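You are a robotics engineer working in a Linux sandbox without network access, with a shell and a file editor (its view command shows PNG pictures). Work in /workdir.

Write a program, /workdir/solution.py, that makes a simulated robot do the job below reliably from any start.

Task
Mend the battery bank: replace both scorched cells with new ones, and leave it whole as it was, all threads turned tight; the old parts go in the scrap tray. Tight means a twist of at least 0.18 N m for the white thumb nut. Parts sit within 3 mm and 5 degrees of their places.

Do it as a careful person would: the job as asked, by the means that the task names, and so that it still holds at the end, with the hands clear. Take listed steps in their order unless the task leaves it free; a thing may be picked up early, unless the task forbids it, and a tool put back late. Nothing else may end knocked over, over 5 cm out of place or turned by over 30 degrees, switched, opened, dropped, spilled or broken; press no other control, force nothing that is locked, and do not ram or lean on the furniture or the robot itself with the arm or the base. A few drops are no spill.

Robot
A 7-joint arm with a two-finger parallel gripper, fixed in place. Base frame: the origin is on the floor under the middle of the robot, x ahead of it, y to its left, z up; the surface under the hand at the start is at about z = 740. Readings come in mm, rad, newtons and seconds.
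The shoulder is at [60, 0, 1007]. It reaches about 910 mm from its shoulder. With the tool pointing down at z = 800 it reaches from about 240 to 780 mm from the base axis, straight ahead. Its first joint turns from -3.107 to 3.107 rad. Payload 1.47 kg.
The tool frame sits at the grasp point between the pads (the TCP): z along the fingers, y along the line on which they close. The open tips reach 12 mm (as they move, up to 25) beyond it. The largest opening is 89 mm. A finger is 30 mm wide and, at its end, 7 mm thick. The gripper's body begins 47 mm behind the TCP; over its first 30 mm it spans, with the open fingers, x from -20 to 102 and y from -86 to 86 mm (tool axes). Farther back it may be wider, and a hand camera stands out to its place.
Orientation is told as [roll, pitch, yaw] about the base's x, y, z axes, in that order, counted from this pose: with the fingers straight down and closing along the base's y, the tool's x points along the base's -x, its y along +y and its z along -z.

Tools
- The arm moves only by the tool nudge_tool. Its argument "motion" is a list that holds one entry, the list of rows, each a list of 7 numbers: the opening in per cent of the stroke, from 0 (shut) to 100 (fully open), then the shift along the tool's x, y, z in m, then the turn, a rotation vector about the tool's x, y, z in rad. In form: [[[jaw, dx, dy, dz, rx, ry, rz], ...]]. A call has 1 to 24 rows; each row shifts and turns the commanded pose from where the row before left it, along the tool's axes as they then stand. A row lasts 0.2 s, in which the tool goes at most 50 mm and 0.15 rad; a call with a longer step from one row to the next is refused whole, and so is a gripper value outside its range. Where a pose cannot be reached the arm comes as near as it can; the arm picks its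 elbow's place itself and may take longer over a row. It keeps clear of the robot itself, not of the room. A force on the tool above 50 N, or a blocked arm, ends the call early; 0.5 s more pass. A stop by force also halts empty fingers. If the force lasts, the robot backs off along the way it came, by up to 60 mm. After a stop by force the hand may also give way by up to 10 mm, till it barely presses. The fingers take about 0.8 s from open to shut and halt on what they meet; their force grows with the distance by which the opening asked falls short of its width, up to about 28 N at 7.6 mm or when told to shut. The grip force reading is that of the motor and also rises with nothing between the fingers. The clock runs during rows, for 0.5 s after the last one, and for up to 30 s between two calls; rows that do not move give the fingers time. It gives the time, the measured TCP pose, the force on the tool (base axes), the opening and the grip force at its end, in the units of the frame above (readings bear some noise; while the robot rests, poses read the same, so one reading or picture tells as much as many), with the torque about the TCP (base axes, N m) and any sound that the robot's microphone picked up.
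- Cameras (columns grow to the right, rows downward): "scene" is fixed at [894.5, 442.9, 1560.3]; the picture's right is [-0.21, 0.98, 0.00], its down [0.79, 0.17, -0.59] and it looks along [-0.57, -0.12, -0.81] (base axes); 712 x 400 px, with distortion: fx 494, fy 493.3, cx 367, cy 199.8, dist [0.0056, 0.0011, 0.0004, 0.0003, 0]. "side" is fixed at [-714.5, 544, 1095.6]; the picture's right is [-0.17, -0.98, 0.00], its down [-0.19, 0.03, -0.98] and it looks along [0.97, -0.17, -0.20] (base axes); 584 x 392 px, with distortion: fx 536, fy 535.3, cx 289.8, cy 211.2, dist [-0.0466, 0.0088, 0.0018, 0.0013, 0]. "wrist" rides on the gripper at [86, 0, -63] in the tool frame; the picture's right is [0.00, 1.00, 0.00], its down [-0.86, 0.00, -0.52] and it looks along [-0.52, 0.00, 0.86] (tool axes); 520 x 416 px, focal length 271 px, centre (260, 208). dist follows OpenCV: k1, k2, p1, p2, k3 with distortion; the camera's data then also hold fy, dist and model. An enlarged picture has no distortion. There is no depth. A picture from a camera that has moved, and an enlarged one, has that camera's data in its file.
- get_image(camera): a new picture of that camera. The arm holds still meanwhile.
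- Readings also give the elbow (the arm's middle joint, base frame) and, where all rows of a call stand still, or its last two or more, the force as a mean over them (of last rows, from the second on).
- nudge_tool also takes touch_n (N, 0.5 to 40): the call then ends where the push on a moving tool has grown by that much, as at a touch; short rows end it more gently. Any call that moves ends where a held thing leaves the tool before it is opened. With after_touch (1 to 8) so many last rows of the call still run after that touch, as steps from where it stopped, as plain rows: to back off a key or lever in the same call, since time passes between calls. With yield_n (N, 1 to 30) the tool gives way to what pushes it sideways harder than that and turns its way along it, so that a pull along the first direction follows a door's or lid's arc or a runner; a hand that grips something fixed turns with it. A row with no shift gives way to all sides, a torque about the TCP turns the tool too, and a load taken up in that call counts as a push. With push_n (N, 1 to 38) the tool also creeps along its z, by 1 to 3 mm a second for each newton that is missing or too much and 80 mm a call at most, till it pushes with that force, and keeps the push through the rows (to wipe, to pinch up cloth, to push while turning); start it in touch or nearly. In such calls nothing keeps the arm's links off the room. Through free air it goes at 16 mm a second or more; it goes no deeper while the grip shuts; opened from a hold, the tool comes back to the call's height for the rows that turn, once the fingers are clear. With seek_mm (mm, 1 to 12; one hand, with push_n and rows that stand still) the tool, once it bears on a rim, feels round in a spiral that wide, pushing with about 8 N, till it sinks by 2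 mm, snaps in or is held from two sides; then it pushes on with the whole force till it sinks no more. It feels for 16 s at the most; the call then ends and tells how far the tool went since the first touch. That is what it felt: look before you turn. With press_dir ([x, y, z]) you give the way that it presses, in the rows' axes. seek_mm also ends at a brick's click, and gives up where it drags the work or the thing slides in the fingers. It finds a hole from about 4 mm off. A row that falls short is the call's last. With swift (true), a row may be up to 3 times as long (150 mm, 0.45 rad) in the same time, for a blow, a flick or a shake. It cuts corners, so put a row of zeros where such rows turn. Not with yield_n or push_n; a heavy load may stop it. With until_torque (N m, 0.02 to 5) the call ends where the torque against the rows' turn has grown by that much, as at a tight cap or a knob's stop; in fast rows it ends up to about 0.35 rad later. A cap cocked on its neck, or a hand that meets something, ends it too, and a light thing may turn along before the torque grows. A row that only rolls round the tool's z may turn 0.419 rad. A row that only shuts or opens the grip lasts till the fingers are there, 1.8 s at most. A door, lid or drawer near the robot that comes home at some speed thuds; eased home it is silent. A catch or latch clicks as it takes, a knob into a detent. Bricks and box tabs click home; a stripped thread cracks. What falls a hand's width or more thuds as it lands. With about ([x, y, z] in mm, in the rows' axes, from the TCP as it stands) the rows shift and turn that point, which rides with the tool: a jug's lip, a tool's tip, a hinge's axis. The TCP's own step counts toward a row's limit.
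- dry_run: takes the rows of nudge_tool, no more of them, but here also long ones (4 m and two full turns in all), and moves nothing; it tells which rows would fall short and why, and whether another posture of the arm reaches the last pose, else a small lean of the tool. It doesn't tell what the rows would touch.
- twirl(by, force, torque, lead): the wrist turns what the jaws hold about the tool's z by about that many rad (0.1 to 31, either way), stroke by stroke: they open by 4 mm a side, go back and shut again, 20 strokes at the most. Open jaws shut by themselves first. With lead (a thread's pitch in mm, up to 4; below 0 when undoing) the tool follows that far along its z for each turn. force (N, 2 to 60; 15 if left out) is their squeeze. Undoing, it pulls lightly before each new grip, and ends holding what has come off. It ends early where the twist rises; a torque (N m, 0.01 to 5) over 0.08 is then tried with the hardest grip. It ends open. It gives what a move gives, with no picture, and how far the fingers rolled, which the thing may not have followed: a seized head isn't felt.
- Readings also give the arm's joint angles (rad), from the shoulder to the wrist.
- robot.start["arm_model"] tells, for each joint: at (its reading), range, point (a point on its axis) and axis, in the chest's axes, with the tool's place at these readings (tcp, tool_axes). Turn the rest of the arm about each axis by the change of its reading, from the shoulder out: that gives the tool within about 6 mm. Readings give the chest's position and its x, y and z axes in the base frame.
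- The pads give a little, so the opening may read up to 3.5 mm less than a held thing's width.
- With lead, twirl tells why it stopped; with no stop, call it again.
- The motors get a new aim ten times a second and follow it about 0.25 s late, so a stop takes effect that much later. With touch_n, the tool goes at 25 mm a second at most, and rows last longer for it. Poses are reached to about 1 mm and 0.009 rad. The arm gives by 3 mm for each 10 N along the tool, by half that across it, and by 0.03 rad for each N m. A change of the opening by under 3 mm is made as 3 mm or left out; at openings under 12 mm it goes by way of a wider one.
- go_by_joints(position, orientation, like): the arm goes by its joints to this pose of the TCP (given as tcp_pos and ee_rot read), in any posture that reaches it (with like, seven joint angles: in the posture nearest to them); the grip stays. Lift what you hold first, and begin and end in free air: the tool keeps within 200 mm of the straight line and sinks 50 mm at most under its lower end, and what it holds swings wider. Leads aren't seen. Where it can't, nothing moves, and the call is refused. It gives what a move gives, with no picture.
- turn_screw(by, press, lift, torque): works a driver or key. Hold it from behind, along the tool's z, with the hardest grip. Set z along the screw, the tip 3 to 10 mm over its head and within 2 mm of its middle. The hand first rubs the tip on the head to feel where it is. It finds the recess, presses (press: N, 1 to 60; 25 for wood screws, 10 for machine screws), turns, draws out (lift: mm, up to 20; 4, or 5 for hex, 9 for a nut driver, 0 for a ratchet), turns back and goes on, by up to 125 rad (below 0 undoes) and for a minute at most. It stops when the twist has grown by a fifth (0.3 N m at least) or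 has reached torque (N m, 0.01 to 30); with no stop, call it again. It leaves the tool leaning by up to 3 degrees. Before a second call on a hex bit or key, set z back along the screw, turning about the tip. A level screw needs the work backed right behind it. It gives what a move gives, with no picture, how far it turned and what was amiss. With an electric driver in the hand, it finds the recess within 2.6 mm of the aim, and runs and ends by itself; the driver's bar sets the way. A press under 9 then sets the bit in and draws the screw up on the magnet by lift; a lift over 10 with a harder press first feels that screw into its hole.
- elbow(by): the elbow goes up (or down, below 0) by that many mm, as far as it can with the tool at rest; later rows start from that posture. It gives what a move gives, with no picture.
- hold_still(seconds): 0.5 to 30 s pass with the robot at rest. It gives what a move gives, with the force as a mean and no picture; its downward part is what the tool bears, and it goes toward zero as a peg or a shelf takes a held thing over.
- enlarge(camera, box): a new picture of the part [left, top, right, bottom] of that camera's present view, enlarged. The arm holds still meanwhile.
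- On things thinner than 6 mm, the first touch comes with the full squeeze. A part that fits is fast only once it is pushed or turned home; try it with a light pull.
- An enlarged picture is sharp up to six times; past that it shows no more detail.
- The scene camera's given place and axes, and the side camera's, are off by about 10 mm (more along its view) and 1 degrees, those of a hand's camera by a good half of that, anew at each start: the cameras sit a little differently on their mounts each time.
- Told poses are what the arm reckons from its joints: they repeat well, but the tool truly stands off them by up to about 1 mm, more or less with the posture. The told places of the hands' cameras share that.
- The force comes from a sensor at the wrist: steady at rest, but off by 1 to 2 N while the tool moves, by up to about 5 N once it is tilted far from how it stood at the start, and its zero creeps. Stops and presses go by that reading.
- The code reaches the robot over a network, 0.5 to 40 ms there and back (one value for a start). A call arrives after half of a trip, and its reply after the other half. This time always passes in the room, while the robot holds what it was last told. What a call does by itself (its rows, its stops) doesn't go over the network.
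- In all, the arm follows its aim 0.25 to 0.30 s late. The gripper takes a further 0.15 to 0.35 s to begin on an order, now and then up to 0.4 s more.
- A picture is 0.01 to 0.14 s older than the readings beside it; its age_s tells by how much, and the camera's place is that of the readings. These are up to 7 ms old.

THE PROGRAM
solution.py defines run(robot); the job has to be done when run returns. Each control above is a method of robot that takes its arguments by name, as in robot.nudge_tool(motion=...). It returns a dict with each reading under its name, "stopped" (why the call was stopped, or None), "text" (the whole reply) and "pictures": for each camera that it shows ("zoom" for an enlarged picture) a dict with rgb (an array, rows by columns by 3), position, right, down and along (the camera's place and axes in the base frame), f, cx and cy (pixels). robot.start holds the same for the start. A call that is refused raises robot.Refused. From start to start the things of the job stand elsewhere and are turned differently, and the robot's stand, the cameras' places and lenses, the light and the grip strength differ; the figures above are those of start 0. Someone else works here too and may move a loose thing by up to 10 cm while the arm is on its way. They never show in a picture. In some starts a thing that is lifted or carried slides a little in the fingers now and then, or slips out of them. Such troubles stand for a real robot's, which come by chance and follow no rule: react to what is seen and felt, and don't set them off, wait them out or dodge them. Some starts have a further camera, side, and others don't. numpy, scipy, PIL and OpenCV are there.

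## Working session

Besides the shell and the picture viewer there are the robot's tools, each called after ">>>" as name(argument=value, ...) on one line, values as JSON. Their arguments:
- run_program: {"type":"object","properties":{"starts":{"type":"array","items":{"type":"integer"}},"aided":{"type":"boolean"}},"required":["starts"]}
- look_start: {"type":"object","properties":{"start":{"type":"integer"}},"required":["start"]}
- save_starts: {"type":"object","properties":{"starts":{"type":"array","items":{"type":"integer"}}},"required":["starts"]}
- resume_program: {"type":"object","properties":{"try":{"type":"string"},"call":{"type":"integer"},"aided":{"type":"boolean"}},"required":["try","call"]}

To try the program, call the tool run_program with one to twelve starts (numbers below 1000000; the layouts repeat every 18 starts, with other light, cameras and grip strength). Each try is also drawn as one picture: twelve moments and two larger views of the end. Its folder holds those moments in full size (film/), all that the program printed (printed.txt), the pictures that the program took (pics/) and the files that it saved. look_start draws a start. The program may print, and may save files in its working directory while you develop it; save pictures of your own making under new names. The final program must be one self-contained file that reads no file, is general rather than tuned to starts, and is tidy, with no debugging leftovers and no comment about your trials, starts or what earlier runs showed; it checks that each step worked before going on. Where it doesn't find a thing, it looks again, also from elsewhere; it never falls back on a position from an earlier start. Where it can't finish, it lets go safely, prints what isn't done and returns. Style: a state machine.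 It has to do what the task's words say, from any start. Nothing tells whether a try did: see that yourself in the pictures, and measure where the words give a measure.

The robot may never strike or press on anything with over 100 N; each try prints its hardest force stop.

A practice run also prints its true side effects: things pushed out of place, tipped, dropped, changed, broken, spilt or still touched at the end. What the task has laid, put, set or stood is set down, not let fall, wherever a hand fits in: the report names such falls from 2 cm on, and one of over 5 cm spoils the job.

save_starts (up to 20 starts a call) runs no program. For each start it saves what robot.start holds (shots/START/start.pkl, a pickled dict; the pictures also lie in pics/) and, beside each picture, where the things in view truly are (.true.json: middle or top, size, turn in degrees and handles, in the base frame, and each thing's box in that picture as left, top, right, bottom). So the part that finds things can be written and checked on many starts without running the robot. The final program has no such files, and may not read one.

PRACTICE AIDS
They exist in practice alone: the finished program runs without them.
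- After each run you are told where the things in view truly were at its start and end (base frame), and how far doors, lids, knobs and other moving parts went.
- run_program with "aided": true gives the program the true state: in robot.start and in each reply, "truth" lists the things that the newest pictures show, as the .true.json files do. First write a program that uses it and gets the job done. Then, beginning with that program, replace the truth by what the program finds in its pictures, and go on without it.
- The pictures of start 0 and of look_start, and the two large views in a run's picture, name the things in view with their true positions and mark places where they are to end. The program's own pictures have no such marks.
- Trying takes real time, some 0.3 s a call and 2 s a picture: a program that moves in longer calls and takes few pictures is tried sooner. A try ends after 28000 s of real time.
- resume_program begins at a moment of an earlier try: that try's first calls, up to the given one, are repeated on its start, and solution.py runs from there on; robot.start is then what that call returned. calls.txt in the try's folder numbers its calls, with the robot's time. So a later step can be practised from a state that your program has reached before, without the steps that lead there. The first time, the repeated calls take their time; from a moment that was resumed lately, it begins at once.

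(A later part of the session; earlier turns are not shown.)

```bash
cd /workdir; sed -n 1,420p solution.py
```

```text
"""Mend the battery bank: swap its scorched cells for new ones and close it up again.

Lengths are in mm and angles in rad. A pose is a 4 x 4 matrix in the base frame. The bank's own
frame has x along the row of cells (to the right as the robot sees it), y away from the robot
and its origin on the table.
"""
from collections import namedtuple
from contextlib import suppress
from functools import cached_property
from itertools import combinations

import cv2
import numpy as np
from scipy.ndimage import gaussian_filter, map_coordinates
from scipy.optimize import least_squares
from scipy.spatial.transform import Rotation

# ---------------------------------------------------------------------------------- geometry

UP = np.array([0.0, 0.0, 1.0])
FINGERS_DOWN = np.diag([-1.0, 1.0, -1.0])


def frame(position=(0, 0, 0), axes=np.eye(3)):
    pose = np.eye(4)
    pose[:3, :3], pose[:3, 3] = axes, position
    return pose


def turn(vector):
    return Rotation.from_rotvec(vector).as_matrix()


def turn_vector(axes):
    return Rotation.from_matrix(axes).as_rotvec()


def level(position, yaw):
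    return frame(position, turn(UP * yaw))


def shifted(pose, shift):
    return frame(pose[:3, 3] + shift, pose[:3, :3])


def place(pose, points):
    return np.asarray(points, float) @ pose[:3, :3].T + pose[:3, 3]


def inverse(pose):
    return np.linalg.inv(pose)


def unit(vector):
    return vector / max(np.linalg.norm(vector), 1e-9)


def wrap(angle):
    return (angle + np.pi) % (2 * np.pi) - np.pi


def heading(vector):
    return np.arctan2(vector[1], vector[0])


def tilt(pose):
    return np.arccos(np.clip(pose[2, 2], -1, 1))


def swing(start, end):
    """The shortest turn that takes one direction to another, as a rotation vector."""
    axis = np.cross(start, end)
    return unit(axis) * np.arctan2(np.linalg.norm(axis), start @ end)


def apart(a, b):
    """Horizontal distance of two poses."""
    return np.linalg.norm(a[:2, 3] - b[:2, 3])


# ------------------------------------------------------------------------------------ shapes

ORANGE, RED, BLUE, BRASS, GREY, PALE, DARK = range(7)
WHITE = (PALE, GREY)


class Part:
    """A convex piece of a thing: an upright prism with rounded corners.

    `colour` names the map, or two maps, in which it stands out. A part with no height is a mark
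    on a top face or, at height 0, on the underside. Parts that are not `solid` are only looked
    at. The top face of a `capped` part has another colour, so it is left out of the outline.
    """

    def __init__(self, half_x, half_y, low, high, colour=None, corner=0.5, x=0, y=0, solid=True, capped=False):
        self.colour, self.flat, self.solid, self.capped = colour, high == low, solid and high > low, capped
        self.middle = np.array([x, y, (low + high) / 2])
        self.half = np.array([half_x, half_y, (high - low) / 2])
        angles = (np.arange(32) + 0.5) * np.pi / 16
        rays = np.column_stack([np.cos(angles), np.sin(angles)])
        ring = np.sign(rays) * (self.half[:2] - corner) + corner * rays + (x, y)
        self.corners = np.vstack([np.c_[ring, np.full(32, z)] for z in (low, high)])


def rod(radius, low, high, colour=None, **where):
    return Part(radius, radius, low, high, colour, corner=radius, **where)


SLOTS = (-65, -39, -13, 13, 39, 65)
STUDS = (-98, 98)
SOCKET_FLOOR, SOCKET_RIM, LID_SEAT, NUT_SEAT, STUD_TIP = 26, 46, 91, 99, 110
CELL_CAP, CELL_BAND, LID_HEIGHT, NUT_HEIGHT, TRAY_FLOOR = 64.0, 56.2, 26, 15, 4
PITCH, THREAD_LENGTH = 1.0, 6.0

BANK = [Part(114.5, 41.8, 0, SOCKET_FLOOR, (GREY, DARK), corner=3),
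        Part(82.3, 14.8, SOCKET_FLOOR, SOCKET_RIM, DARK, corner=3),
        *[rod(6, SOCKET_FLOOR, LID_SEAT, x=x) for x in STUDS],
        *[rod(3, LID_SEAT, STUD_TIP, x=x) for x in STUDS]]
LID = [Part(111, 18, 0, 8, ORANGE, corner=6), Part(35, 7, 8, LID_HEIGHT, corner=2)]
NUT = [rod(12.45, 4, NUT_HEIGHT, WHITE), rod(7, 0, 4, BRASS), *[rod(3.2, z, z, DARK) for z in (0, NUT_HEIGHT)]]
BOLTED_LID = [*LID, *[rod(12.45, 12, 8 + NUT_HEIGHT, GREY, x=x) for x in STUDS]]
NEW_CELL = [rod(8.8, 0, CELL_CAP, BLUE, capped=True), rod(8.3, CELL_CAP, CELL_CAP, PALE)]
OLD_CELL = [rod(8.8, 0, CELL_CAP, DARK, capped=True), rod(8.3, CELL_CAP, CELL_CAP, WHITE)]
TRAY = [Part(64.7, 54.7, 0, 30, RED, corner=9, solid=False), Part(65, 55, 0, TRAY_FLOOR),
        *[Part(2, 55, 0, 30, x=x) for x in (-63, 63)],
        *[Part(65, 2, 0, 30, y=y) for y in (-53, 53)]]
HOLDER = [Part(38, 18, 0, 20), *[rod(10, 20, 20, DARK, x=x) for x in (-19, 19)]]


def fingertip(gap):
    """How far the fingertips reach beyond the TCP at this opening."""
    return np.interp(gap, [0, 18, 26, 36, 53, 89], [24.4, 25.4, 25.5, 24.4, 22.3, 12.4])


def finger_shape(gap):
    tip = fingertip(gap)
    return [Part(15.5, thick / 2, low, high, y=side * (gap + thick) / 2)
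            for side in (-1, 1) for thick, low, high in ((9, tip - 15, tip), (15, -22, tip - 15))]


def hand_shape(gap):
    return [*finger_shape(gap),
            *[Part(10, 14, -36, -20, y=side * (gap / 2 + 14)) for side in (-1, 1)],
            Part(10, min(gap / 2 + 50, 88), -82, -36), Part(25, 51, -82, -47),
            Part(48, 51, -182, -82, x=-10), Part(44, 15, -150, -66, x=64)]


class Boxes:
    """Oriented boxes round the solid parts of some things, for tests of room and of sight."""

    def __init__(self, placed_shapes, grown=0.0):
        parts = [(pose, part) for shape, pose in placed_shapes for part in shape if part.solid]
        self.middles = np.array([place(pose, p.middle) for pose, p in parts]).reshape(-1, 3)
        self.axes = np.array([pose[:3, :3] for pose, _ in parts]).reshape(-1, 3, 3)
        self.halves = np.array([p.half for _, p in parts]).reshape(-1, 3) + grown

    def distance(self, other, poses=(np.eye(4),)):
        """The least distance to the other boxes while these are taken through the poses."""
        poses = np.asarray(poses)
        axes = np.einsum('pij,njk->pnik', poses[:, :3, :3], self.axes)
        middles = np.einsum('pij,nj->pni', poses[:, :3, :3], self.middles) + poses[:, None, :3, 3]
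        cosines = np.abs(axes.swapaxes(2, 3)[:, :, None] @ other.axes)
        offsets = other.middles - middles[:, :, None]
        own = (np.abs(np.einsum('pnij,pnmi->pnmj', axes, offsets)) - self.halves[:, None]
               - np.einsum('pnmij,mj->pnmi', cosines, other.halves))
        theirs = (np.abs(np.einsum('mij,pnmi->pnmj', other.axes, offsets)) - other.halves
                  - np.einsum('pnmij,ni->pnmj', cosines, self.halves))
        return np.maximum(own.max(-1), theirs.max(-1)).min(initial=np.inf)

    def hide(self, points, eye):
        """Which of the points lie behind a box, as seen from the eye."""
        starts = np.einsum('mij,nmi->nmj', self.axes, points[:, None] - self.middles)
        rays = np.einsum('mij,ni->nmj', self.axes, eye - points)
        rays[np.abs(rays) < 1e-9] = 1e-9
        halves = np.maximum(self.halves - 0.6, 0.1)
        a, b = (-halves - starts) / rays, (halves - starts) / rays
        enter, leave = np.minimum(a, b).max(-1), np.maximum(a, b).min(-1)
        return ((enter < leave) & (leave > 0.01) & (enter < 1)).any(1)


# ------------------------------------------------------------------------------------ vision

WOOD_HUE = np.array([0.31, 0.42])


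def ramp(values, zero, one):
    return np.clip((values - zero) / (one - zero), 0, 1)


class Camera:
    """What has been learnt about a camera: its true place on its mount, and its colour cast."""

    def __init__(self):
        self.mount = np.zeros(6)
        self.cast = np.zeros(2)
        self.wood_light = np.log(100.0)


class View:
    """One picture, with the means to go between its pixels and the base frame."""

    def __init__(self, picture, camera, fingers=()):
        self.camera, self.fingers = camera, list(fingers)
        self.rgb = np.asarray(picture['rgb'])
        self.size = np.array(self.rgb.shape[1::-1])
        self.focal = float(picture['f'])
        self.centre = np.array([picture['cx'], picture['cy']]) - 0.5
        axes = np.column_stack([picture[name] for name in ('right', 'down', 'along')])
        self.told = frame(picture['position'], turn(turn_vector(axes)))

    @property
    def pose(self):
        return self.told @ frame(self.camera.mount[:3], turn(self.camera.mount[3:]))

    def pixels(self, points):
        pose = self.pose
        local = (points - pose[:3, 3]) @ pose[:3, :3]
        return self.centre + self.focal * local[..., :2] / np.maximum(local[..., 2:], 1.0)

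    def points(self, pixels, height):
        """Where the rays through these pixels meet the level plane at this height."""
        pose, flat = self.pose, (np.asarray(pixels) - self.centre) / self.focal
        rays = np.concatenate([flat, np.ones_like(flat[..., :1])], -1) @ pose[:3, :3].T
        return pose[:3, 3] + rays * (height - pose[2, 3]) / np.minimum(rays[..., 2:], -1e-3)

    def scale(self, point):
        """Pixels per mm at this point."""
        pose = self.pose
        return self.focal / max((point - pose[:3, 3]) @ pose[:3, 2], 20.0)

    def shows(self, pixels, border=2):
        return ((pixels >= border) & (pixels <= self.size - 1 - border)).all(-1)

    @cached_property
    def logs(self):
        return np.log(cv2.GaussianBlur(self.rgb.astype(np.float32), (0, 0), 0.8) + 4)

    def learn_colours(self):
        """Take the camera's colour cast and the light from the wood in the picture's middle."""
        width, height = self.size
        red, green, blue = self.logs[height // 5:-height // 4, width // 5:-width // 5].reshape(-1, 3).T
        off = np.column_stack([red - green, green - blue]) - WOOD_HUE
        wood = (np.abs(off) < 0.18).all(1)
        if wood.mean() > 0.1:
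            self.camera.cast, self.camera.wood_light = np.median(off[wood], axis=0), np.median(green[wood])

    @cached_property
    def maps(self):
        """One map per colour name, rising by about 1 from a background into that colour."""
        red, green, blue = np.moveaxis(self.logs, -1, 0)
        redness, yellowness = red - green - self.camera.cast[0], green - blue - self.camera.cast[1]
        warmth = redness + yellowness
        paleness = (green + np.minimum(np.minimum(redness - 0.12, 0), 0.14 - yellowness)
                    - self.camera.wood_light + 0.28) / 0.4
        darkness = (self.camera.wood_light + WOOD_HUE[0] - green - redness) / 0.4
        orangeness = ramp(yellowness / np.maximum(redness, 0.3), 0.3, 0.6)
        return np.stack([ramp(redness, 0.4, 0.66) * orangeness,
                         ramp(redness, 0.45, 0.8) * (1 - orangeness),
                         ramp(warmth, 0.15, -0.45),
                         ramp(yellowness - redness, 0.2, 0.45),
                         ramp(warmth, 0.68, 0.34),
                         paleness, darkness]).astype(np.float32)

    def sample(self, colours, pixels):
        layers = np.broadcast_to(colours, pixels.shape[:-1])
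        return map_coordinates(self.maps, [layers, pixels[..., 1], pixels[..., 0]],
                               order=1, mode='nearest')

    def is_orange(self, points):
        """Which of the points are in the picture and have the lid's colour there."""
        pixels = self.pixels(points)
        return self.shows(pixels) & (self.sample(ORANGE, pixels) > 0.5)

    def is_wood(self, points):
        """Which of the points are in the picture and have the table's colour there."""
        pixels = self.pixels(points)
        grey, dark, red, orange = (self.sample(colour, pixels) for colour in (GREY, DARK, RED, ORANGE))
        return self.shows(pixels) & (grey < 0.5) & (dark < 1.8) & (red + orange < 0.5)

    def cover(self, placed_shapes):
        """The mask of the pixels that these things take up."""
        mask = np.zeros(self.rgb.shape[:2], np.uint8)
        for shape, pose in placed_shapes:
            for part in shape:
                hull = cv2.convexHull(np.round(self.pixels(place(pose, part.corners))).astype(np.int32))
                cv2.fillConvexPoly(mask, hull, 1)
        return cv2.dilate(mask, np.ones((3, 3))) > 0

    def blobs(self, mask, height, least, most):
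        """Patches of the mask, laid on a level plane, whose area there is within the limits.

        Each comes as a level pose with its x along the patch's longer side.
        """
        _, labels, stats, _ = cv2.connectedComponentsWithStats(mask.astype(np.uint8))
        for label in np.flatnonzero(stats[:, cv2.CC_STAT_AREA] >= 8):
            if label:
                points = self.points(np.argwhere(labels == label)[:, ::-1], height)[:, :2]
                middle, (length, width), angle = cv2.minAreaRect(points.astype(np.float32))
                if least <= length * width <= most:
                    yield level([*middle, height], np.radians(angle + 90 * (width > length)))


class Outline:
    """Points on the edges that a shape shows in a view, each with its outward direction there."""

    def __init__(self, view, shape, pose, others):
        eye = view.pose[:3, 3]
        self.view, self.scale = view, view.scale(place(pose, shape[0].middle))
        pieces, self.length = [], 1e-6
        for part in shape:
            top = part.corners[-1, 2]
            facing = unit(eye - place(pose, [*part.middle[:2], top])) @ pose[:3, 2] * (1 if top else -1) > 0.15
            if part.colour is None or part.flat and not facing:
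                continue
            points, normals, step = self.trace(part, pose)
            rest = [other for other in shape if other is not part and not part.flat]
            blockers = Boxes([(rest, pose), *others, *view.fingers])
            world = place(pose, points)
            seen = view.shows(view.pixels(world)) & ~blockers.hide(world, eye)
            if part.capped and facing:
                seen &= points[:, 2] < top - 1
            traits = np.tile([*np.resize(part.colour, 2), step], (len(points), 1))
            pieces.append(np.c_[points, normals, traits][seen])
            self.length += step * len(points) * (part is shape[0] or seen.any())
        table = np.vstack(pieces)
        self.points, self.normals = table[:, :3], table[:, 3:5]
        self.colours, self.weights = table[:, 5:7].T, table[:, 7]

    def trace(self, part, pose):
        corners = self.view.pixels(place(pose, part.corners))
        hull = cv2.convexHull(corners.astype(np.float32), returnPoints=False).ravel()
        sides = corners[np.roll(hull, -1)] - corners[hull]
        lengths = np.maximum(np.linalg.norm(sides, axis=1), 1e-6)
        ends = np.cumsum(lengths)
        count = int(np.clip(ends[-1] / self.scale / 2.5, 16, 110))
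        along = (np.arange(count) + 0.5) * ends[-1] / count
        side = np.searchsorted(ends, along)
        share = (1 - (ends[side] - along) / lengths[side])[:, None]
        points = (1 - share) * part.corners[hull][side] + share * part.corners[np.roll(hull, -1)][side]
        normals = sides[side][:, ::-1] * (1, -1) / lengths[side][:, None]
        return points, normals, min(ends[-1] / self.scale / count, 2.5)

    def steps(self, pixels, width):
        """By how much the colour falls off from so many pixels inside to as many outside."""
        return np.max([self.view.sample(colours, pixels - width * self.normals)
                       - self.view.sample(colours, pixels + width * self.normals)
                       for colours in self.colours], axis=0)

    def contrast(self, pixels, width):
        """How well the colours inside and outside fit an edge at each pixel, from -1 to 1."""
        return np.clip(self.steps(pixels, max(width * self.scale, 1.4)), -1, 1) * self.view.shows(pixels, 0)

    def nearest_edges(self, pixels, reach):
        """For each pixel: how many mm outward the true edge lies, and how clear it is."""
        span, width = max(reach * self.scale, 2.5), max(0.35 * self.scale, 1.2)
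        offsets = np.linspace(-span, span, 25)
        steps = self.steps(pixels + offsets[:, None, None] * self.normals, width)
        favoured = np.maximum(steps, 1e-6) * np.exp(-0.5 * (offsets[:, None] / span) ** 2)
        near_peak = np.abs(offsets[:, None] - offsets[favoured.argmax(0)]) <= 1.5 * width
        weights = np.maximum(steps, 1e-6) ** 3 * near_peak
        found = (weights * offsets[:, None]).sum(0) / weights.sum(0)
        return found / self.scale, np.clip((steps * near_peak).max(0), 0, 1)


def match(views, shape, guess, spread, others=(), pivot=None, least_seen=0.3):
    """Fit a shape's outline to some pictures, starting from a guess of its pose.

    `spread` tells how far the guess may be off: three shifts along and three turns about the
    axes of `pivot` (by default the base's axes at the thing's middle). `others` are placed
    shapes that may hide it. Returns the pose and the fit's quality, from 0 to 1, which drops
    where less than the share `least_seen` of the outline is in sight.
    """
    pivot = frame(place(guess, shape[0].middle)) if pivot is None else pivot
    spread, relative = np.asarray(spread, float), inverse(pivot) @ guess

    def poses(changes):
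        moves = np.tile(np.eye(4), (len(changes), 1, 1))
        moves[:, :3, :3], moves[:, :3, 3] = turn(changes[:, 3:] * spread[3:]), changes[:, :3] * spread[:3]
        return pivot @ moves @ relative

    def outlines_at(change):
        return [Outline(view, shape, poses(change[None])[0], others) for view in views]

    def pixels(outline, changes):
        moved = poses(changes)
        return outline.view.pixels(outline.points @ moved[:, :3, :3].swapaxes(1, 2) + moved[:, None, :3, 3])

    def qualities(outlines, changes, width, least_share):
        found = sum(outline.contrast(pixels(outline, changes), width) @ outline.weights for outline in outlines)
        return found / max(sum(outline.weights.sum() for outline in outlines),
                           least_share * sum(outline.length for outline in outlines))

    change, random = np.zeros(6), np.random.default_rng(0)
    for count, scatter, width in ((1200, 1.0, 2.2), (400, 0.3, 1.5)):
        trials = change + np.vstack([np.zeros(6), random.normal(0, scatter, (count, 6))]) * (spread > 0)
        outlines = outlines_at(change)
        if sum(len(outline.points) for outline in outlines) < 8:
            return guess, 0.0
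        change = trials[np.argmax(qualities(outlines, trials, width, 0) - 0.01 * (trials ** 2).sum(1))]
    for reach in (2.5, 1.8, 1.2, 0.9, 0.9):
        stiffness, pull = np.eye(6), -change
        for outline in outlines_at(change):
            spots = pixels(outline, change + np.vstack([np.zeros(6), 0.01 * np.eye(6)]))
            slopes = ((spots[1:] - spots[0]) * outline.normals).sum(-1) / (0.01 * outline.scale)
            errors, clarity = outline.nearest_edges(spots[0], reach)
            noise = max(0.4 * reach, 0.7 / outline.scale)
            weights = outline.weights / 8 * clarity ** 2 / (noise ** 2 + errors ** 2)
            stiffness, pull = stiffness + (slopes * weights) @ slopes.T, pull + slopes @ (weights * errors)
        change = change + np.linalg.solve(stiffness, pull)
    return poses(change[None])[0], max(qualities(outlines_at(change), change[None], 0.9, least_seen)[0], 0.0)


def end_mark(view, shape, pose):
    """From -0.4 to 0.1: whether what tells a nut's or a cell's two ends apart shows where it should."""
    toward = unit(place(inverse(pose), view.pose[:3, 3]) - shape[0].middle)

    def colour_at(colour, radius, height):
        angles = heading(toward) + np.linspace(-0.7, 0.7, 9)
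        fan = np.column_stack([radius * np.cos(angles), radius * np.sin(angles), np.full(9, height)])
        return np.median(view.sample(colour, view.pixels(place(pose, fan))))
```

```bash
cd /workdir; sed -n 420,860p solution.py
```

```text
        return np.median(view.sample(colour, view.pixels(place(pose, fan))))

    if shape is NUT and toward[2] > 0.3:
        sign = 1 - colour_at(BRASS, 5.5, NUT_HEIGHT)
    elif shape is NUT:
        sign = colour_at(BRASS, *((5, 0) if toward[2] < -0.5 else (7, 2)))
    elif shape not in (NEW_CELL, OLD_CELL):
        return 0.0
    elif abs(toward[2]) > 0.7:
        end = CELL_CAP * (toward[2] > 0)
        like_body = colour_at(BLUE, 5.5, end) if shape is NEW_CELL else colour_at(DARK, 5.5, end) - 1
        sign = 1 - like_body if end else like_body
    elif shape is OLD_CELL and min(colour_at(GREY, 8.8, height) for height in (6, 14, 22)) > 0.5:
        sign = 0.0
    else:
        darkness = np.array([colour_at(DARK, 8.8, CELL_BAND + off) for off in np.arange(-7, 7.1, 0.5)])
        sign = (np.minimum(darkness[:-12], darkness[12:]) - darkness[6:-6]).max()
    return 0.5 * np.clip(sign, 0, 1) - 0.4


# --------------------------------------------------------------------------------------- arm

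STROKE_WIDTH = 89.0
ROW_TURN, ROW_ROLL, ROWS_PER_CALL = 0.14, 0.4, 24
MOST_ROLL, WRIST_REACH = 2.55, 643.0


class Trouble(Exception):
    """A step did not work out; the job looks round again before it goes on."""


def tool_pose(position, yaw, lean=0.0):
    """Fingers down at this yaw, then leant about their closing line (above 0: camera on top)."""
    return frame(position, turn(UP * yaw) @ FINGERS_DOWN @ turn([0, lean, 0]))


def yaw_and_lean(pose):
    lean = swing(-UP, pose[:3, 2])
    return heading((turn(-lean) @ pose[:3, :3] @ FINGERS_DOWN)[:, 0]), lean


class Arm:
    """Moves the tool and keeps count of the pose that it has been told to hold."""

    def __init__(self, robot):
        self.robot, self.jaw = robot, 100.0
        start = robot.start
        self.shoulder = (np.array(start['chest position'])
                         + np.array(start['arm_model']['point'][1]) @ np.array(start['chest axes']))
        self.read(start)
        self.aim = self.pose

    def read(self, reply):
        self.pose = frame(reply['tcp_pos'],
                          Rotation.from_euler('xyz', reply['ee_rot']).as_matrix() @ FINGERS_DOWN)
        self.gap, self.joints = reply['finger_gap'], reply['joint angles']
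        self.force = np.array(reply.get('mean force', reply['force']), float)

    # What the arm can do

    def bearing(self, pose):
        return heading(pose[:3, 3] - self.shoulder)

    def roll_at(self, pose):
        """About the angle that the last joint has at this pose."""
        roll = wrap(self.bearing(pose) - yaw_and_lean(pose)[0] - np.pi)
        return roll + 2 * np.pi * np.sign(self.joints[6]) * (abs(roll) > 2.6 and roll * self.joints[6] < 0)

    def wrist_frame(self, pose):
        """The tool's frame, rolled so that its x points along the wrist housing to the robot."""
        along, inward = pose[:3, 2], self.shoulder - place(pose, [0, 0, -247])
        inward = unit(inward - along * (inward @ along))
        return frame(pose[:3, 3], np.column_stack([inward, np.cross(along, inward), along]))

    def stretch(self, pose):
        """How far the wrist is from the shoulder."""
        return np.linalg.norm(place(self.wrist_frame(pose), [76, 0, -247]) - self.shoulder)

    def reaches(self, pose):
        return 260 < self.stretch(pose) < WRIST_REACH and abs(self.roll_at(pose)) < MOST_ROLL

    def line(self, start, end, step):
        """Poses along a straight move, turning the way that the last joint allows."""
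        (yaw, lean), end_lean = yaw_and_lean(start), yaw_and_lean(end)[1]
        more_yaw = wrap(self.bearing(end) - self.bearing(start)) - self.roll_at(end) + self.roll_at(start)
        shift = end[:3, 3] - start[:3, 3]
        count = int(max(np.linalg.norm(shift) / step,
                        np.hypot(more_yaw, np.linalg.norm(end_lean - lean)) * 1.05 / ROW_TURN)) + 1
        return [frame(start[:3, 3] + share * shift, turn(lean + share * (end_lean - lean))
                      @ turn(UP * (yaw + share * more_yaw)) @ FINGERS_DOWN)
                for share in np.arange(1, count + 1) / count]

    # Moving

    def send(self, rows, **options):
        """Run rows; returns why they were stopped, or None."""
        reply = self.robot.nudge_tool(motion=[np.asarray(rows, float).tolist()], **options)
        self.read(reply)
        return reply['stopped']

    def follow(self, poses, **options):
        for first in range(0, len(poses), ROWS_PER_CALL):
            rows = []
            for pose in poses[first:first + ROWS_PER_CALL]:
                step, self.aim = inverse(self.aim) @ pose, pose
                rows.append([self.jaw, *step[:3, 3] / 1000, *turn_vector(step[:3, :3])])
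            stopped = self.send(rows, **options)
            if stopped:
                self.aim = self.pose
                return stopped
        return None

    def miss(self, pose):
        """How far the tool is off a pose: the shift, and the turn at a lever of 100 mm."""
        error = inverse(pose) @ self.pose
        return max(np.linalg.norm(error[:3, 3]), 100 * np.linalg.norm(turn_vector(error[:3, :3])))

    def move(self, goal, step=35.0, within=2.0, **options):
        """A straight move through free air."""
        for _ in range(3):
            stopped = self.follow(self.line(self.aim, goal, step), **options)
            if stopped:
                raise Trouble(f'a move was stopped: {stopped}')
            miss, error = self.miss(goal), inverse(self.aim) @ self.pose
            trust = 1.0 if miss > 1.5 else 0.4
            self.aim = self.aim @ frame(trust * error[:3, 3], turn(trust * turn_vector(error[:3, :3])))
            if miss <= within:
                return
        if miss > 5:
            raise Trouble('the arm did not get to where it was sent')

    def right_elbow(self):
        """High in free air: bring the elbow back on top if it has wandered off to one side."""
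        if abs(self.joints[2]) > 0.4:
            angles = Rotation.from_matrix(self.pose[:3, :3] @ FINGERS_DOWN).as_euler('xyz')
            like = [self.bearing(self.pose), 0, 0, self.joints[3], 0, 0.7, self.roll_at(self.pose)]
            with suppress(self.robot.Refused):
                self.read(self.robot.go_by_joints(position=self.pose[:3, 3].tolist(), orientation=angles.tolist(),
                                                  like=np.array(like).tolist()))
                self.aim = self.pose

    def feel(self, shift, force=3.0, step=4.0):
        """A slow straight move that ends at a touch. Returns whether it touched."""
        start, way = self.aim, unit(np.asarray(shift, float))
        touched = self.follow(self.line(start, shifted(start, shift), step), touch_n=force)
        if touched:
            self.aim = shifted(start, way * ((self.pose[:3, 3] - start[:3, 3]) @ way))
        return bool(touched)

    def seek(self, radius, force=8.0):
        """Feel round on a rim until the held thing sinks in."""
        self.send([[self.jaw, 0, 0, 0, 0, 0, 0]] * 3, push_n=force, seek_mm=radius)
        self.aim = self.pose

    def roll(self, angle, advance=0.0, step=ROW_ROLL, **options):
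        """Roll about the tool's z (above 0 tightens). Returns whether it was stopped."""
        count = int(abs(angle) / step) + 1
        return bool(self.follow([self.aim @ level(UP * advance * share, angle * share)
                                 for share in np.arange(1, count + 1) / count], **options))

    def roll_to(self, angle):
        if self.roll(angle - self.roll_at(self.aim)):
            raise Trouble('the hand met something while it rolled')

    def open(self, gap):
        self.jaw = min(100 * gap / STROKE_WIDTH, 100.0)
        self.rest(1)

    def close(self):
        self.jaw = 0.0
        self.rest(1)

    def rest(self, rows=2):
        self.send([[self.jaw, 0, 0, 0, 0, 0, 0]] * rows)


# ------------------------------------------------------------------------------------- bench

TABLE_GUESS = 740.0
GOOD_FIT, SURE_FIT = 0.45, 0.55
SLIDE_ROOM, FINGER_ROOM, SEAT_PLAY = 20.0, 14.0, 1.6
TIP_CLEARANCE, GRIP_DEPTH = 2.5, 40.0
HALF_LEAN = np.pi / 4
ANY_LEAN = (0, 0.15, -0.15, 0.3, -0.3, 0.55, -0.55, HALF_LEAN, -HALF_LEAN)
ANY_YAW = np.radians([-90, -60, -120, -30, -150, 0, -180, 30, -210])
WRIST_HOUSING = [Part(84, 47, -290, -182, x=38)]
TABLE_TOP = [Part(2000, 2000, -50, 0)]

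Grip = namedtuple('Grip', 'pose span')


class Thing:
    """A thing of the job. Its pose is kept relative to what carries it; None means unknown.

    `width` is its measure across, and `span` the opening of the fingers in the chosen grip.
    """

    def __init__(self, name, shape, width=0.0):
        self.name, self.shape, self.width = name, shape, width
        self.span = width
        self.carrier = self.local = self.last_pose = None
        self.hull = np.vstack([part.corners for part in shape])
        self.handle = LID[1].corners if shape is LID else self.hull
        self.is_big = shape[0].half.max() > 50
        self.tight, self.refuted = False, []

    @property
    def pose(self):
        return self.local if self.carrier is None else self.carrier.pose @ self.local

    @property
    def corners(self):
        return place(self.pose, self.hull)

    def round_about(self, pose, margin, height):
        """Points at this height that ring the thing, at this pose, with a margin."""
        middle = place(pose, self.shape[0].middle)
        spokes = (place(pose, self.shape[0].corners) - middle) * (1, 1, 0)
        return np.array([[*middle[:2], height] + spoke + margin * unit(spoke) for spoke in spokes])

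    def put(self, pose, carrier=None):
        self.carrier, self.last_pose = carrier, pose
        self.local = pose if carrier is None else inverse(carrier.pose) @ pose

    def at_rest(self, pose, floor):
        """The pose, righted to the nearest quarter turn and brought down on a level floor."""
        axis, middle = pose[:3, 2], self.shape[0].middle
        righted = UP * np.sign(axis[2]) if abs(axis[2]) > 0.7 else unit(axis * (1, 1, 0))
        pose = frame(place(pose, middle), turn(swing(axis, righted)) @ pose[:3, :3]) @ frame(-middle)
        return shifted(pose, UP * (floor - place(pose, self.hull)[:, 2].min()))

    def double(self, pose):
        """A stand-in at another pose, to plan with."""
        other = Thing(self.name, self.shape, self.width)
        other.put(pose)
        return other

    def lose(self):
        if self.local is not None:
            self.last_pose = self.pose
        self.carrier = self.local = None

    def refute(self):
        """Note that the thing has turned out not to be at its noted place."""
        self.refuted.append(self.pose)
        self.lose()

    def times_lost_at(self, pose):
        return sum(apart(pose, old) < 8 and pose[:3, 2] @ old[:3, 2] > 0.8 for old in self.refuted)


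class Bench:
    """What is known of the things on the bench, and the looking that keeps it up to date."""

    def __init__(self, robot):
        self.robot, self.arm, self.camera = robot, Arm(robot), Camera()
        self.first_view = View(robot.start['pictures']['wrist'], self.camera,
                               [(finger_shape(self.arm.gap), self.arm.pose)])
        self.first_pose = self.arm.pose
        self.table = TABLE_GUESS
        self.bank, self.tray = Thing('battery bank', BANK), Thing('scrap tray', TRAY)
        self.holder, self.lid = Thing('cell holder', HOLDER), Thing('lid', LID, 14)
        self.nuts = [Thing('thumb nut', NUT, 25.5) for _ in STUDS]
        self.spares = [Thing('new cell', NEW_CELL, 18) for _ in range(2)]
        self.scorched = [Thing('scorched cell', OLD_CELL, 18) for _ in range(2)]
        self.sound = [Thing('sound cell', NEW_CELL, 18) for _ in SLOTS[2:]]
        self.parts = [self.lid, *self.nuts, *self.spares, *self.scorched, *self.sound]
        self.overviews, self.walls = [], []

    @property
    def held(self):
        return next((thing for thing in self.parts if thing.carrier is self.arm), None)

    @property
    def yaw(self):
        return heading(self.bank.pose[:3, 0])

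    def at(self, x, y, z):
        """A point given in the bank's frame."""
        return place(self.bank.pose, [x, y, z])

    def in_bank_frame(self, pose):
        return (inverse(self.bank.pose) @ pose)[:3, 3]

    def placed(self, *left_out):
        return [(thing.shape, thing.pose) for thing in (self.bank, self.tray, self.holder, *self.parts)
                if thing.local is not None and thing not in left_out]

    def seats(self, thing):
        """The poses that this kind of part can have in the bank."""
        if thing is self.lid:
            spots = [(0, LID_SEAT)]
        elif thing in self.nuts:
            spots = [(x, NUT_SEAT) for x in STUDS]
        else:
            spots = [(x, SOCKET_FLOOR) for x in SLOTS]
        return [self.bank.pose @ frame((x, 0, z)) for x, z in spots]

    def free_seats(self, thing):
        kin = [other for other in self.parts if other is not thing and other.carrier is self.bank
               and other.width == thing.width]
        return [seat for seat in self.seats(thing) if all(apart(seat, o.pose) > 8 for o in kin)]

    def is_seated(self, thing, pose):
        play = 3 + THREAD_LENGTH * (thing in self.nuts)
        return tilt(pose) < 0.12 and any(apart(seat, pose) < 3.5 and -3 < pose[2, 3] - seat[2, 3] < play
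                                         for seat in self.free_seats(thing))

    def is_in_tray(self, thing, pose):
        if self.tray.local is None:
            return False
        middle = place(inverse(self.tray.pose) @ pose, thing.shape[0].middle)
        return (np.abs(middle - TRAY[0].middle) < TRAY[0].half + (-6, -6, 12)).all()

    def settle(self, thing, pose):
        """Note where a thing lies, and whether that is in the bank, in the tray or loose."""
        if thing not in self.parts:
            thing.put(pose)
        elif self.is_seated(thing, pose):
            thing.put(pose, self.bank)
        elif self.is_in_tray(thing, pose):
            thing.put(thing.at_rest(pose, self.table + TRAY_FLOOR), self.tray)
        else:
            thing.put(pose)

    # Room to move

    def set_walls(self, foot, half_width, end):
        """Note the leaflet that leans behind the bank and the wall at the bench's end.

        `foot` is the middle of the leaflet's lower edge; it and `end` are in the bank's frame.
        """
        self.walls = [([Part(half_width, 50, 0, 310, y=50)], self.bank.pose @ foot @ frame(axes=turn([-0.44, 0, 0]))),
                      ([Part(50, 900, 0, 900, x=end + 50)], self.bank.pose)]

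    def obstacles(self, *left_out):
        return Boxes([*self.placed(self.held, *left_out), (TABLE_TOP, self.bank.pose)])

    def room(self, poses, obstacles, gap=None, load=()):
        """The least clearance of the hand, and of a load given in its frame, over these poses."""
        hand = Boxes([(hand_shape(self.arm.gap if gap is None else gap), np.eye(4)), *load])
        housing = Boxes([(WRIST_HOUSING, np.eye(4))])
        return min(hand.distance(obstacles, poses),
                   housing.distance(obstacles, [self.arm.wrist_frame(pose) for pose in poses]))

    def leg(self, start, end, floor):
        """Waypoints from one pose to another: up, over as low as the room allows, and down."""
        arm, held, obstacles, walls = self.arm, self.held, self.obstacles(), Boxes(self.walls)
        most_stretch = max(WRIST_REACH, arm.stretch(start) + 1)
        wall_room = min(10, self.room([start], walls) - 1, max(self.room([end], walls) - 1, -1))
        for height in np.arange(max(min(start[2, 3], end[2, 3]), floor), self.table + 400, 6.0):
            a, b = (shifted(pose, UP * max(height - pose[2, 3], 0)) for pose in (start, end))
            poses = [a, *arm.line(a, b, 12.0)]
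            if max(map(arm.stretch, poses)) > most_stretch:
                return None
            if held is None:
                clear = self.room(poses, obstacles) > 10
            else:
                lowered = [shifted(pose, -UP * SLIDE_ROOM) @ held.local for pose in poses]
                clear = (self.room(poses, obstacles, load=[(held.shape, held.local)]) > 6
                         and Boxes([(held.shape, np.eye(4))]).distance(obstacles, lowered) > 4)
            if clear and self.room(poses, walls) > wall_room:
                return a, b
        return None

    def route(self, goal):
        """Waypoints to the goal: straight over, or by the bank's front if that keeps a load lower."""
        start, floor = self.arm.aim, self.table + 110
        if self.held is not None:
            floor = self.table + 50 + start[2, 3] - self.held.corners[:, 2].min()
        fronts = [frame(self.at(self.in_bank_frame(pose)[0], -72, floor - self.table), pose[:3, :3])
                  for pose in (start, goal)]
        best, least = None, np.inf
        for vias in ([], fronts[:1], fronts[1:], fronts):
            way = [start, *vias, goal]
            legs = [self.leg(a, b, floor) for a, b in zip(way, way[1:])]
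            if all(legs):
                cost = sum(apart(a, b) * (a[2, 3] + b[2, 3] - 2 * floor + 40) + 1500 for a, b in legs)
                if cost < least:
                    best, least = [pose for leg in legs for pose in leg] + [goal], cost
                if self.held is None:
                    break
        if best is None:
            raise Trouble('there is no free way for the hand')
        return best

    def travel(self, goal, within=2.0):
        """Take the hand to the goal, clear of everything, and see that its load stays in it."""
        waypoints = self.route(goal)
        for pose in waypoints:
            if self.arm.miss(pose) > 2 or pose is waypoints[-1]:
                self.arm.move(pose, 35.0 if self.held is None else 22.0, within if pose is goal else 3.0)
                self.check_grip()
        if self.held is None and goal[2, 3] > self.table + 300:
            self.arm.right_elbow()

    def check_grip(self):
        if self.held is not None and self.arm.gap < self.held.span - 5:
            raise Trouble(f'the {self.held.name} slipped out of the fingers')

    def within_reach(self, pose):
        """The pose, moved toward or from the robot until it is in reach and well off the walls."""
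        inward, walls = unit((self.arm.shoulder - pose[:3, 3]) * (1, 1, 0)), Boxes(self.walls)
        return next((p for p in (shifted(pose, inward * d) for d in sorted(range(-200, 300, 10), key=abs))
                     if self.arm.reaches(p) and self.room([p], walls, STROKE_WIDTH) > 25), pose)

    # Looking

    def look(self, points=None):
        """A picture from the wrist, enlarged round the points if any are given."""
        fingers = [(finger_shape(self.arm.gap), self.arm.pose)]
        if points is not None:
            size = self.first_view.size
            pixels = self.first_view.pixels(place(self.first_pose @ inverse(self.arm.pose), points))
            low, high = np.clip(pixels.min(0), 0, size), np.clip(pixels.max(0), 0, size)
            half = size / 2 * np.clip(((high - low) / size).max(), 0.17, 1)
            middle = np.clip((low + high) / 2, half, size - half)
            if half[0] < 0.45 * size[0]:
                box = [int(round(edge)) for edge in (*(middle - half), *(middle + half))]
                reply = self.robot.enlarge(camera='wrist', box=box)
                return View(reply['pictures']['zoom'], self.camera, fingers)
        return View(self.robot.get_image(camera='wrist')['pictures']['wrist'], self.camera, fingers)

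    def look_at(self, thing, margin, poses=None):
        corners = np.vstack([place(pose, thing.hull) for pose in poses or [thing.pose]])
        return self.look((corners[:, None] + margin * np.vstack([np.eye(3), -np.eye(3)])).reshape(-1, 3))

    def overhead(self, point, yaw):
        """The tool pose at which the wrist camera looks straight down on a point from high up."""
        axes = tool_pose((0, 0, 0), yaw - np.pi / 2, 0.54)
        eye = (axes @ inverse(self.first_pose) @ self.first_view.told)[:3, 3]
        return self.within_reach(shifted(axes, np.array([*point[:2], self.table + 410]) - eye))

    def bank_shape(self):
        """The bank with the marks of what is mounted on it."""
        if self.lid.carrier is self.bank:
            return [*BANK, Part(111, 18, LID_SEAT, NUT_SEAT, ORANGE, corner=6, solid=False)]
        cells = [t for t in self.parts if t.carrier is self.bank and t not in self.nuts]
        top = SOCKET_FLOOR + CELL_CAP
        return [*BANK, *(rod(8.5, top, top, WHITE, x=min(SLOTS, key=lambda x: abs(x - cell.local[0, 3])))
                         for cell in cells)]
```

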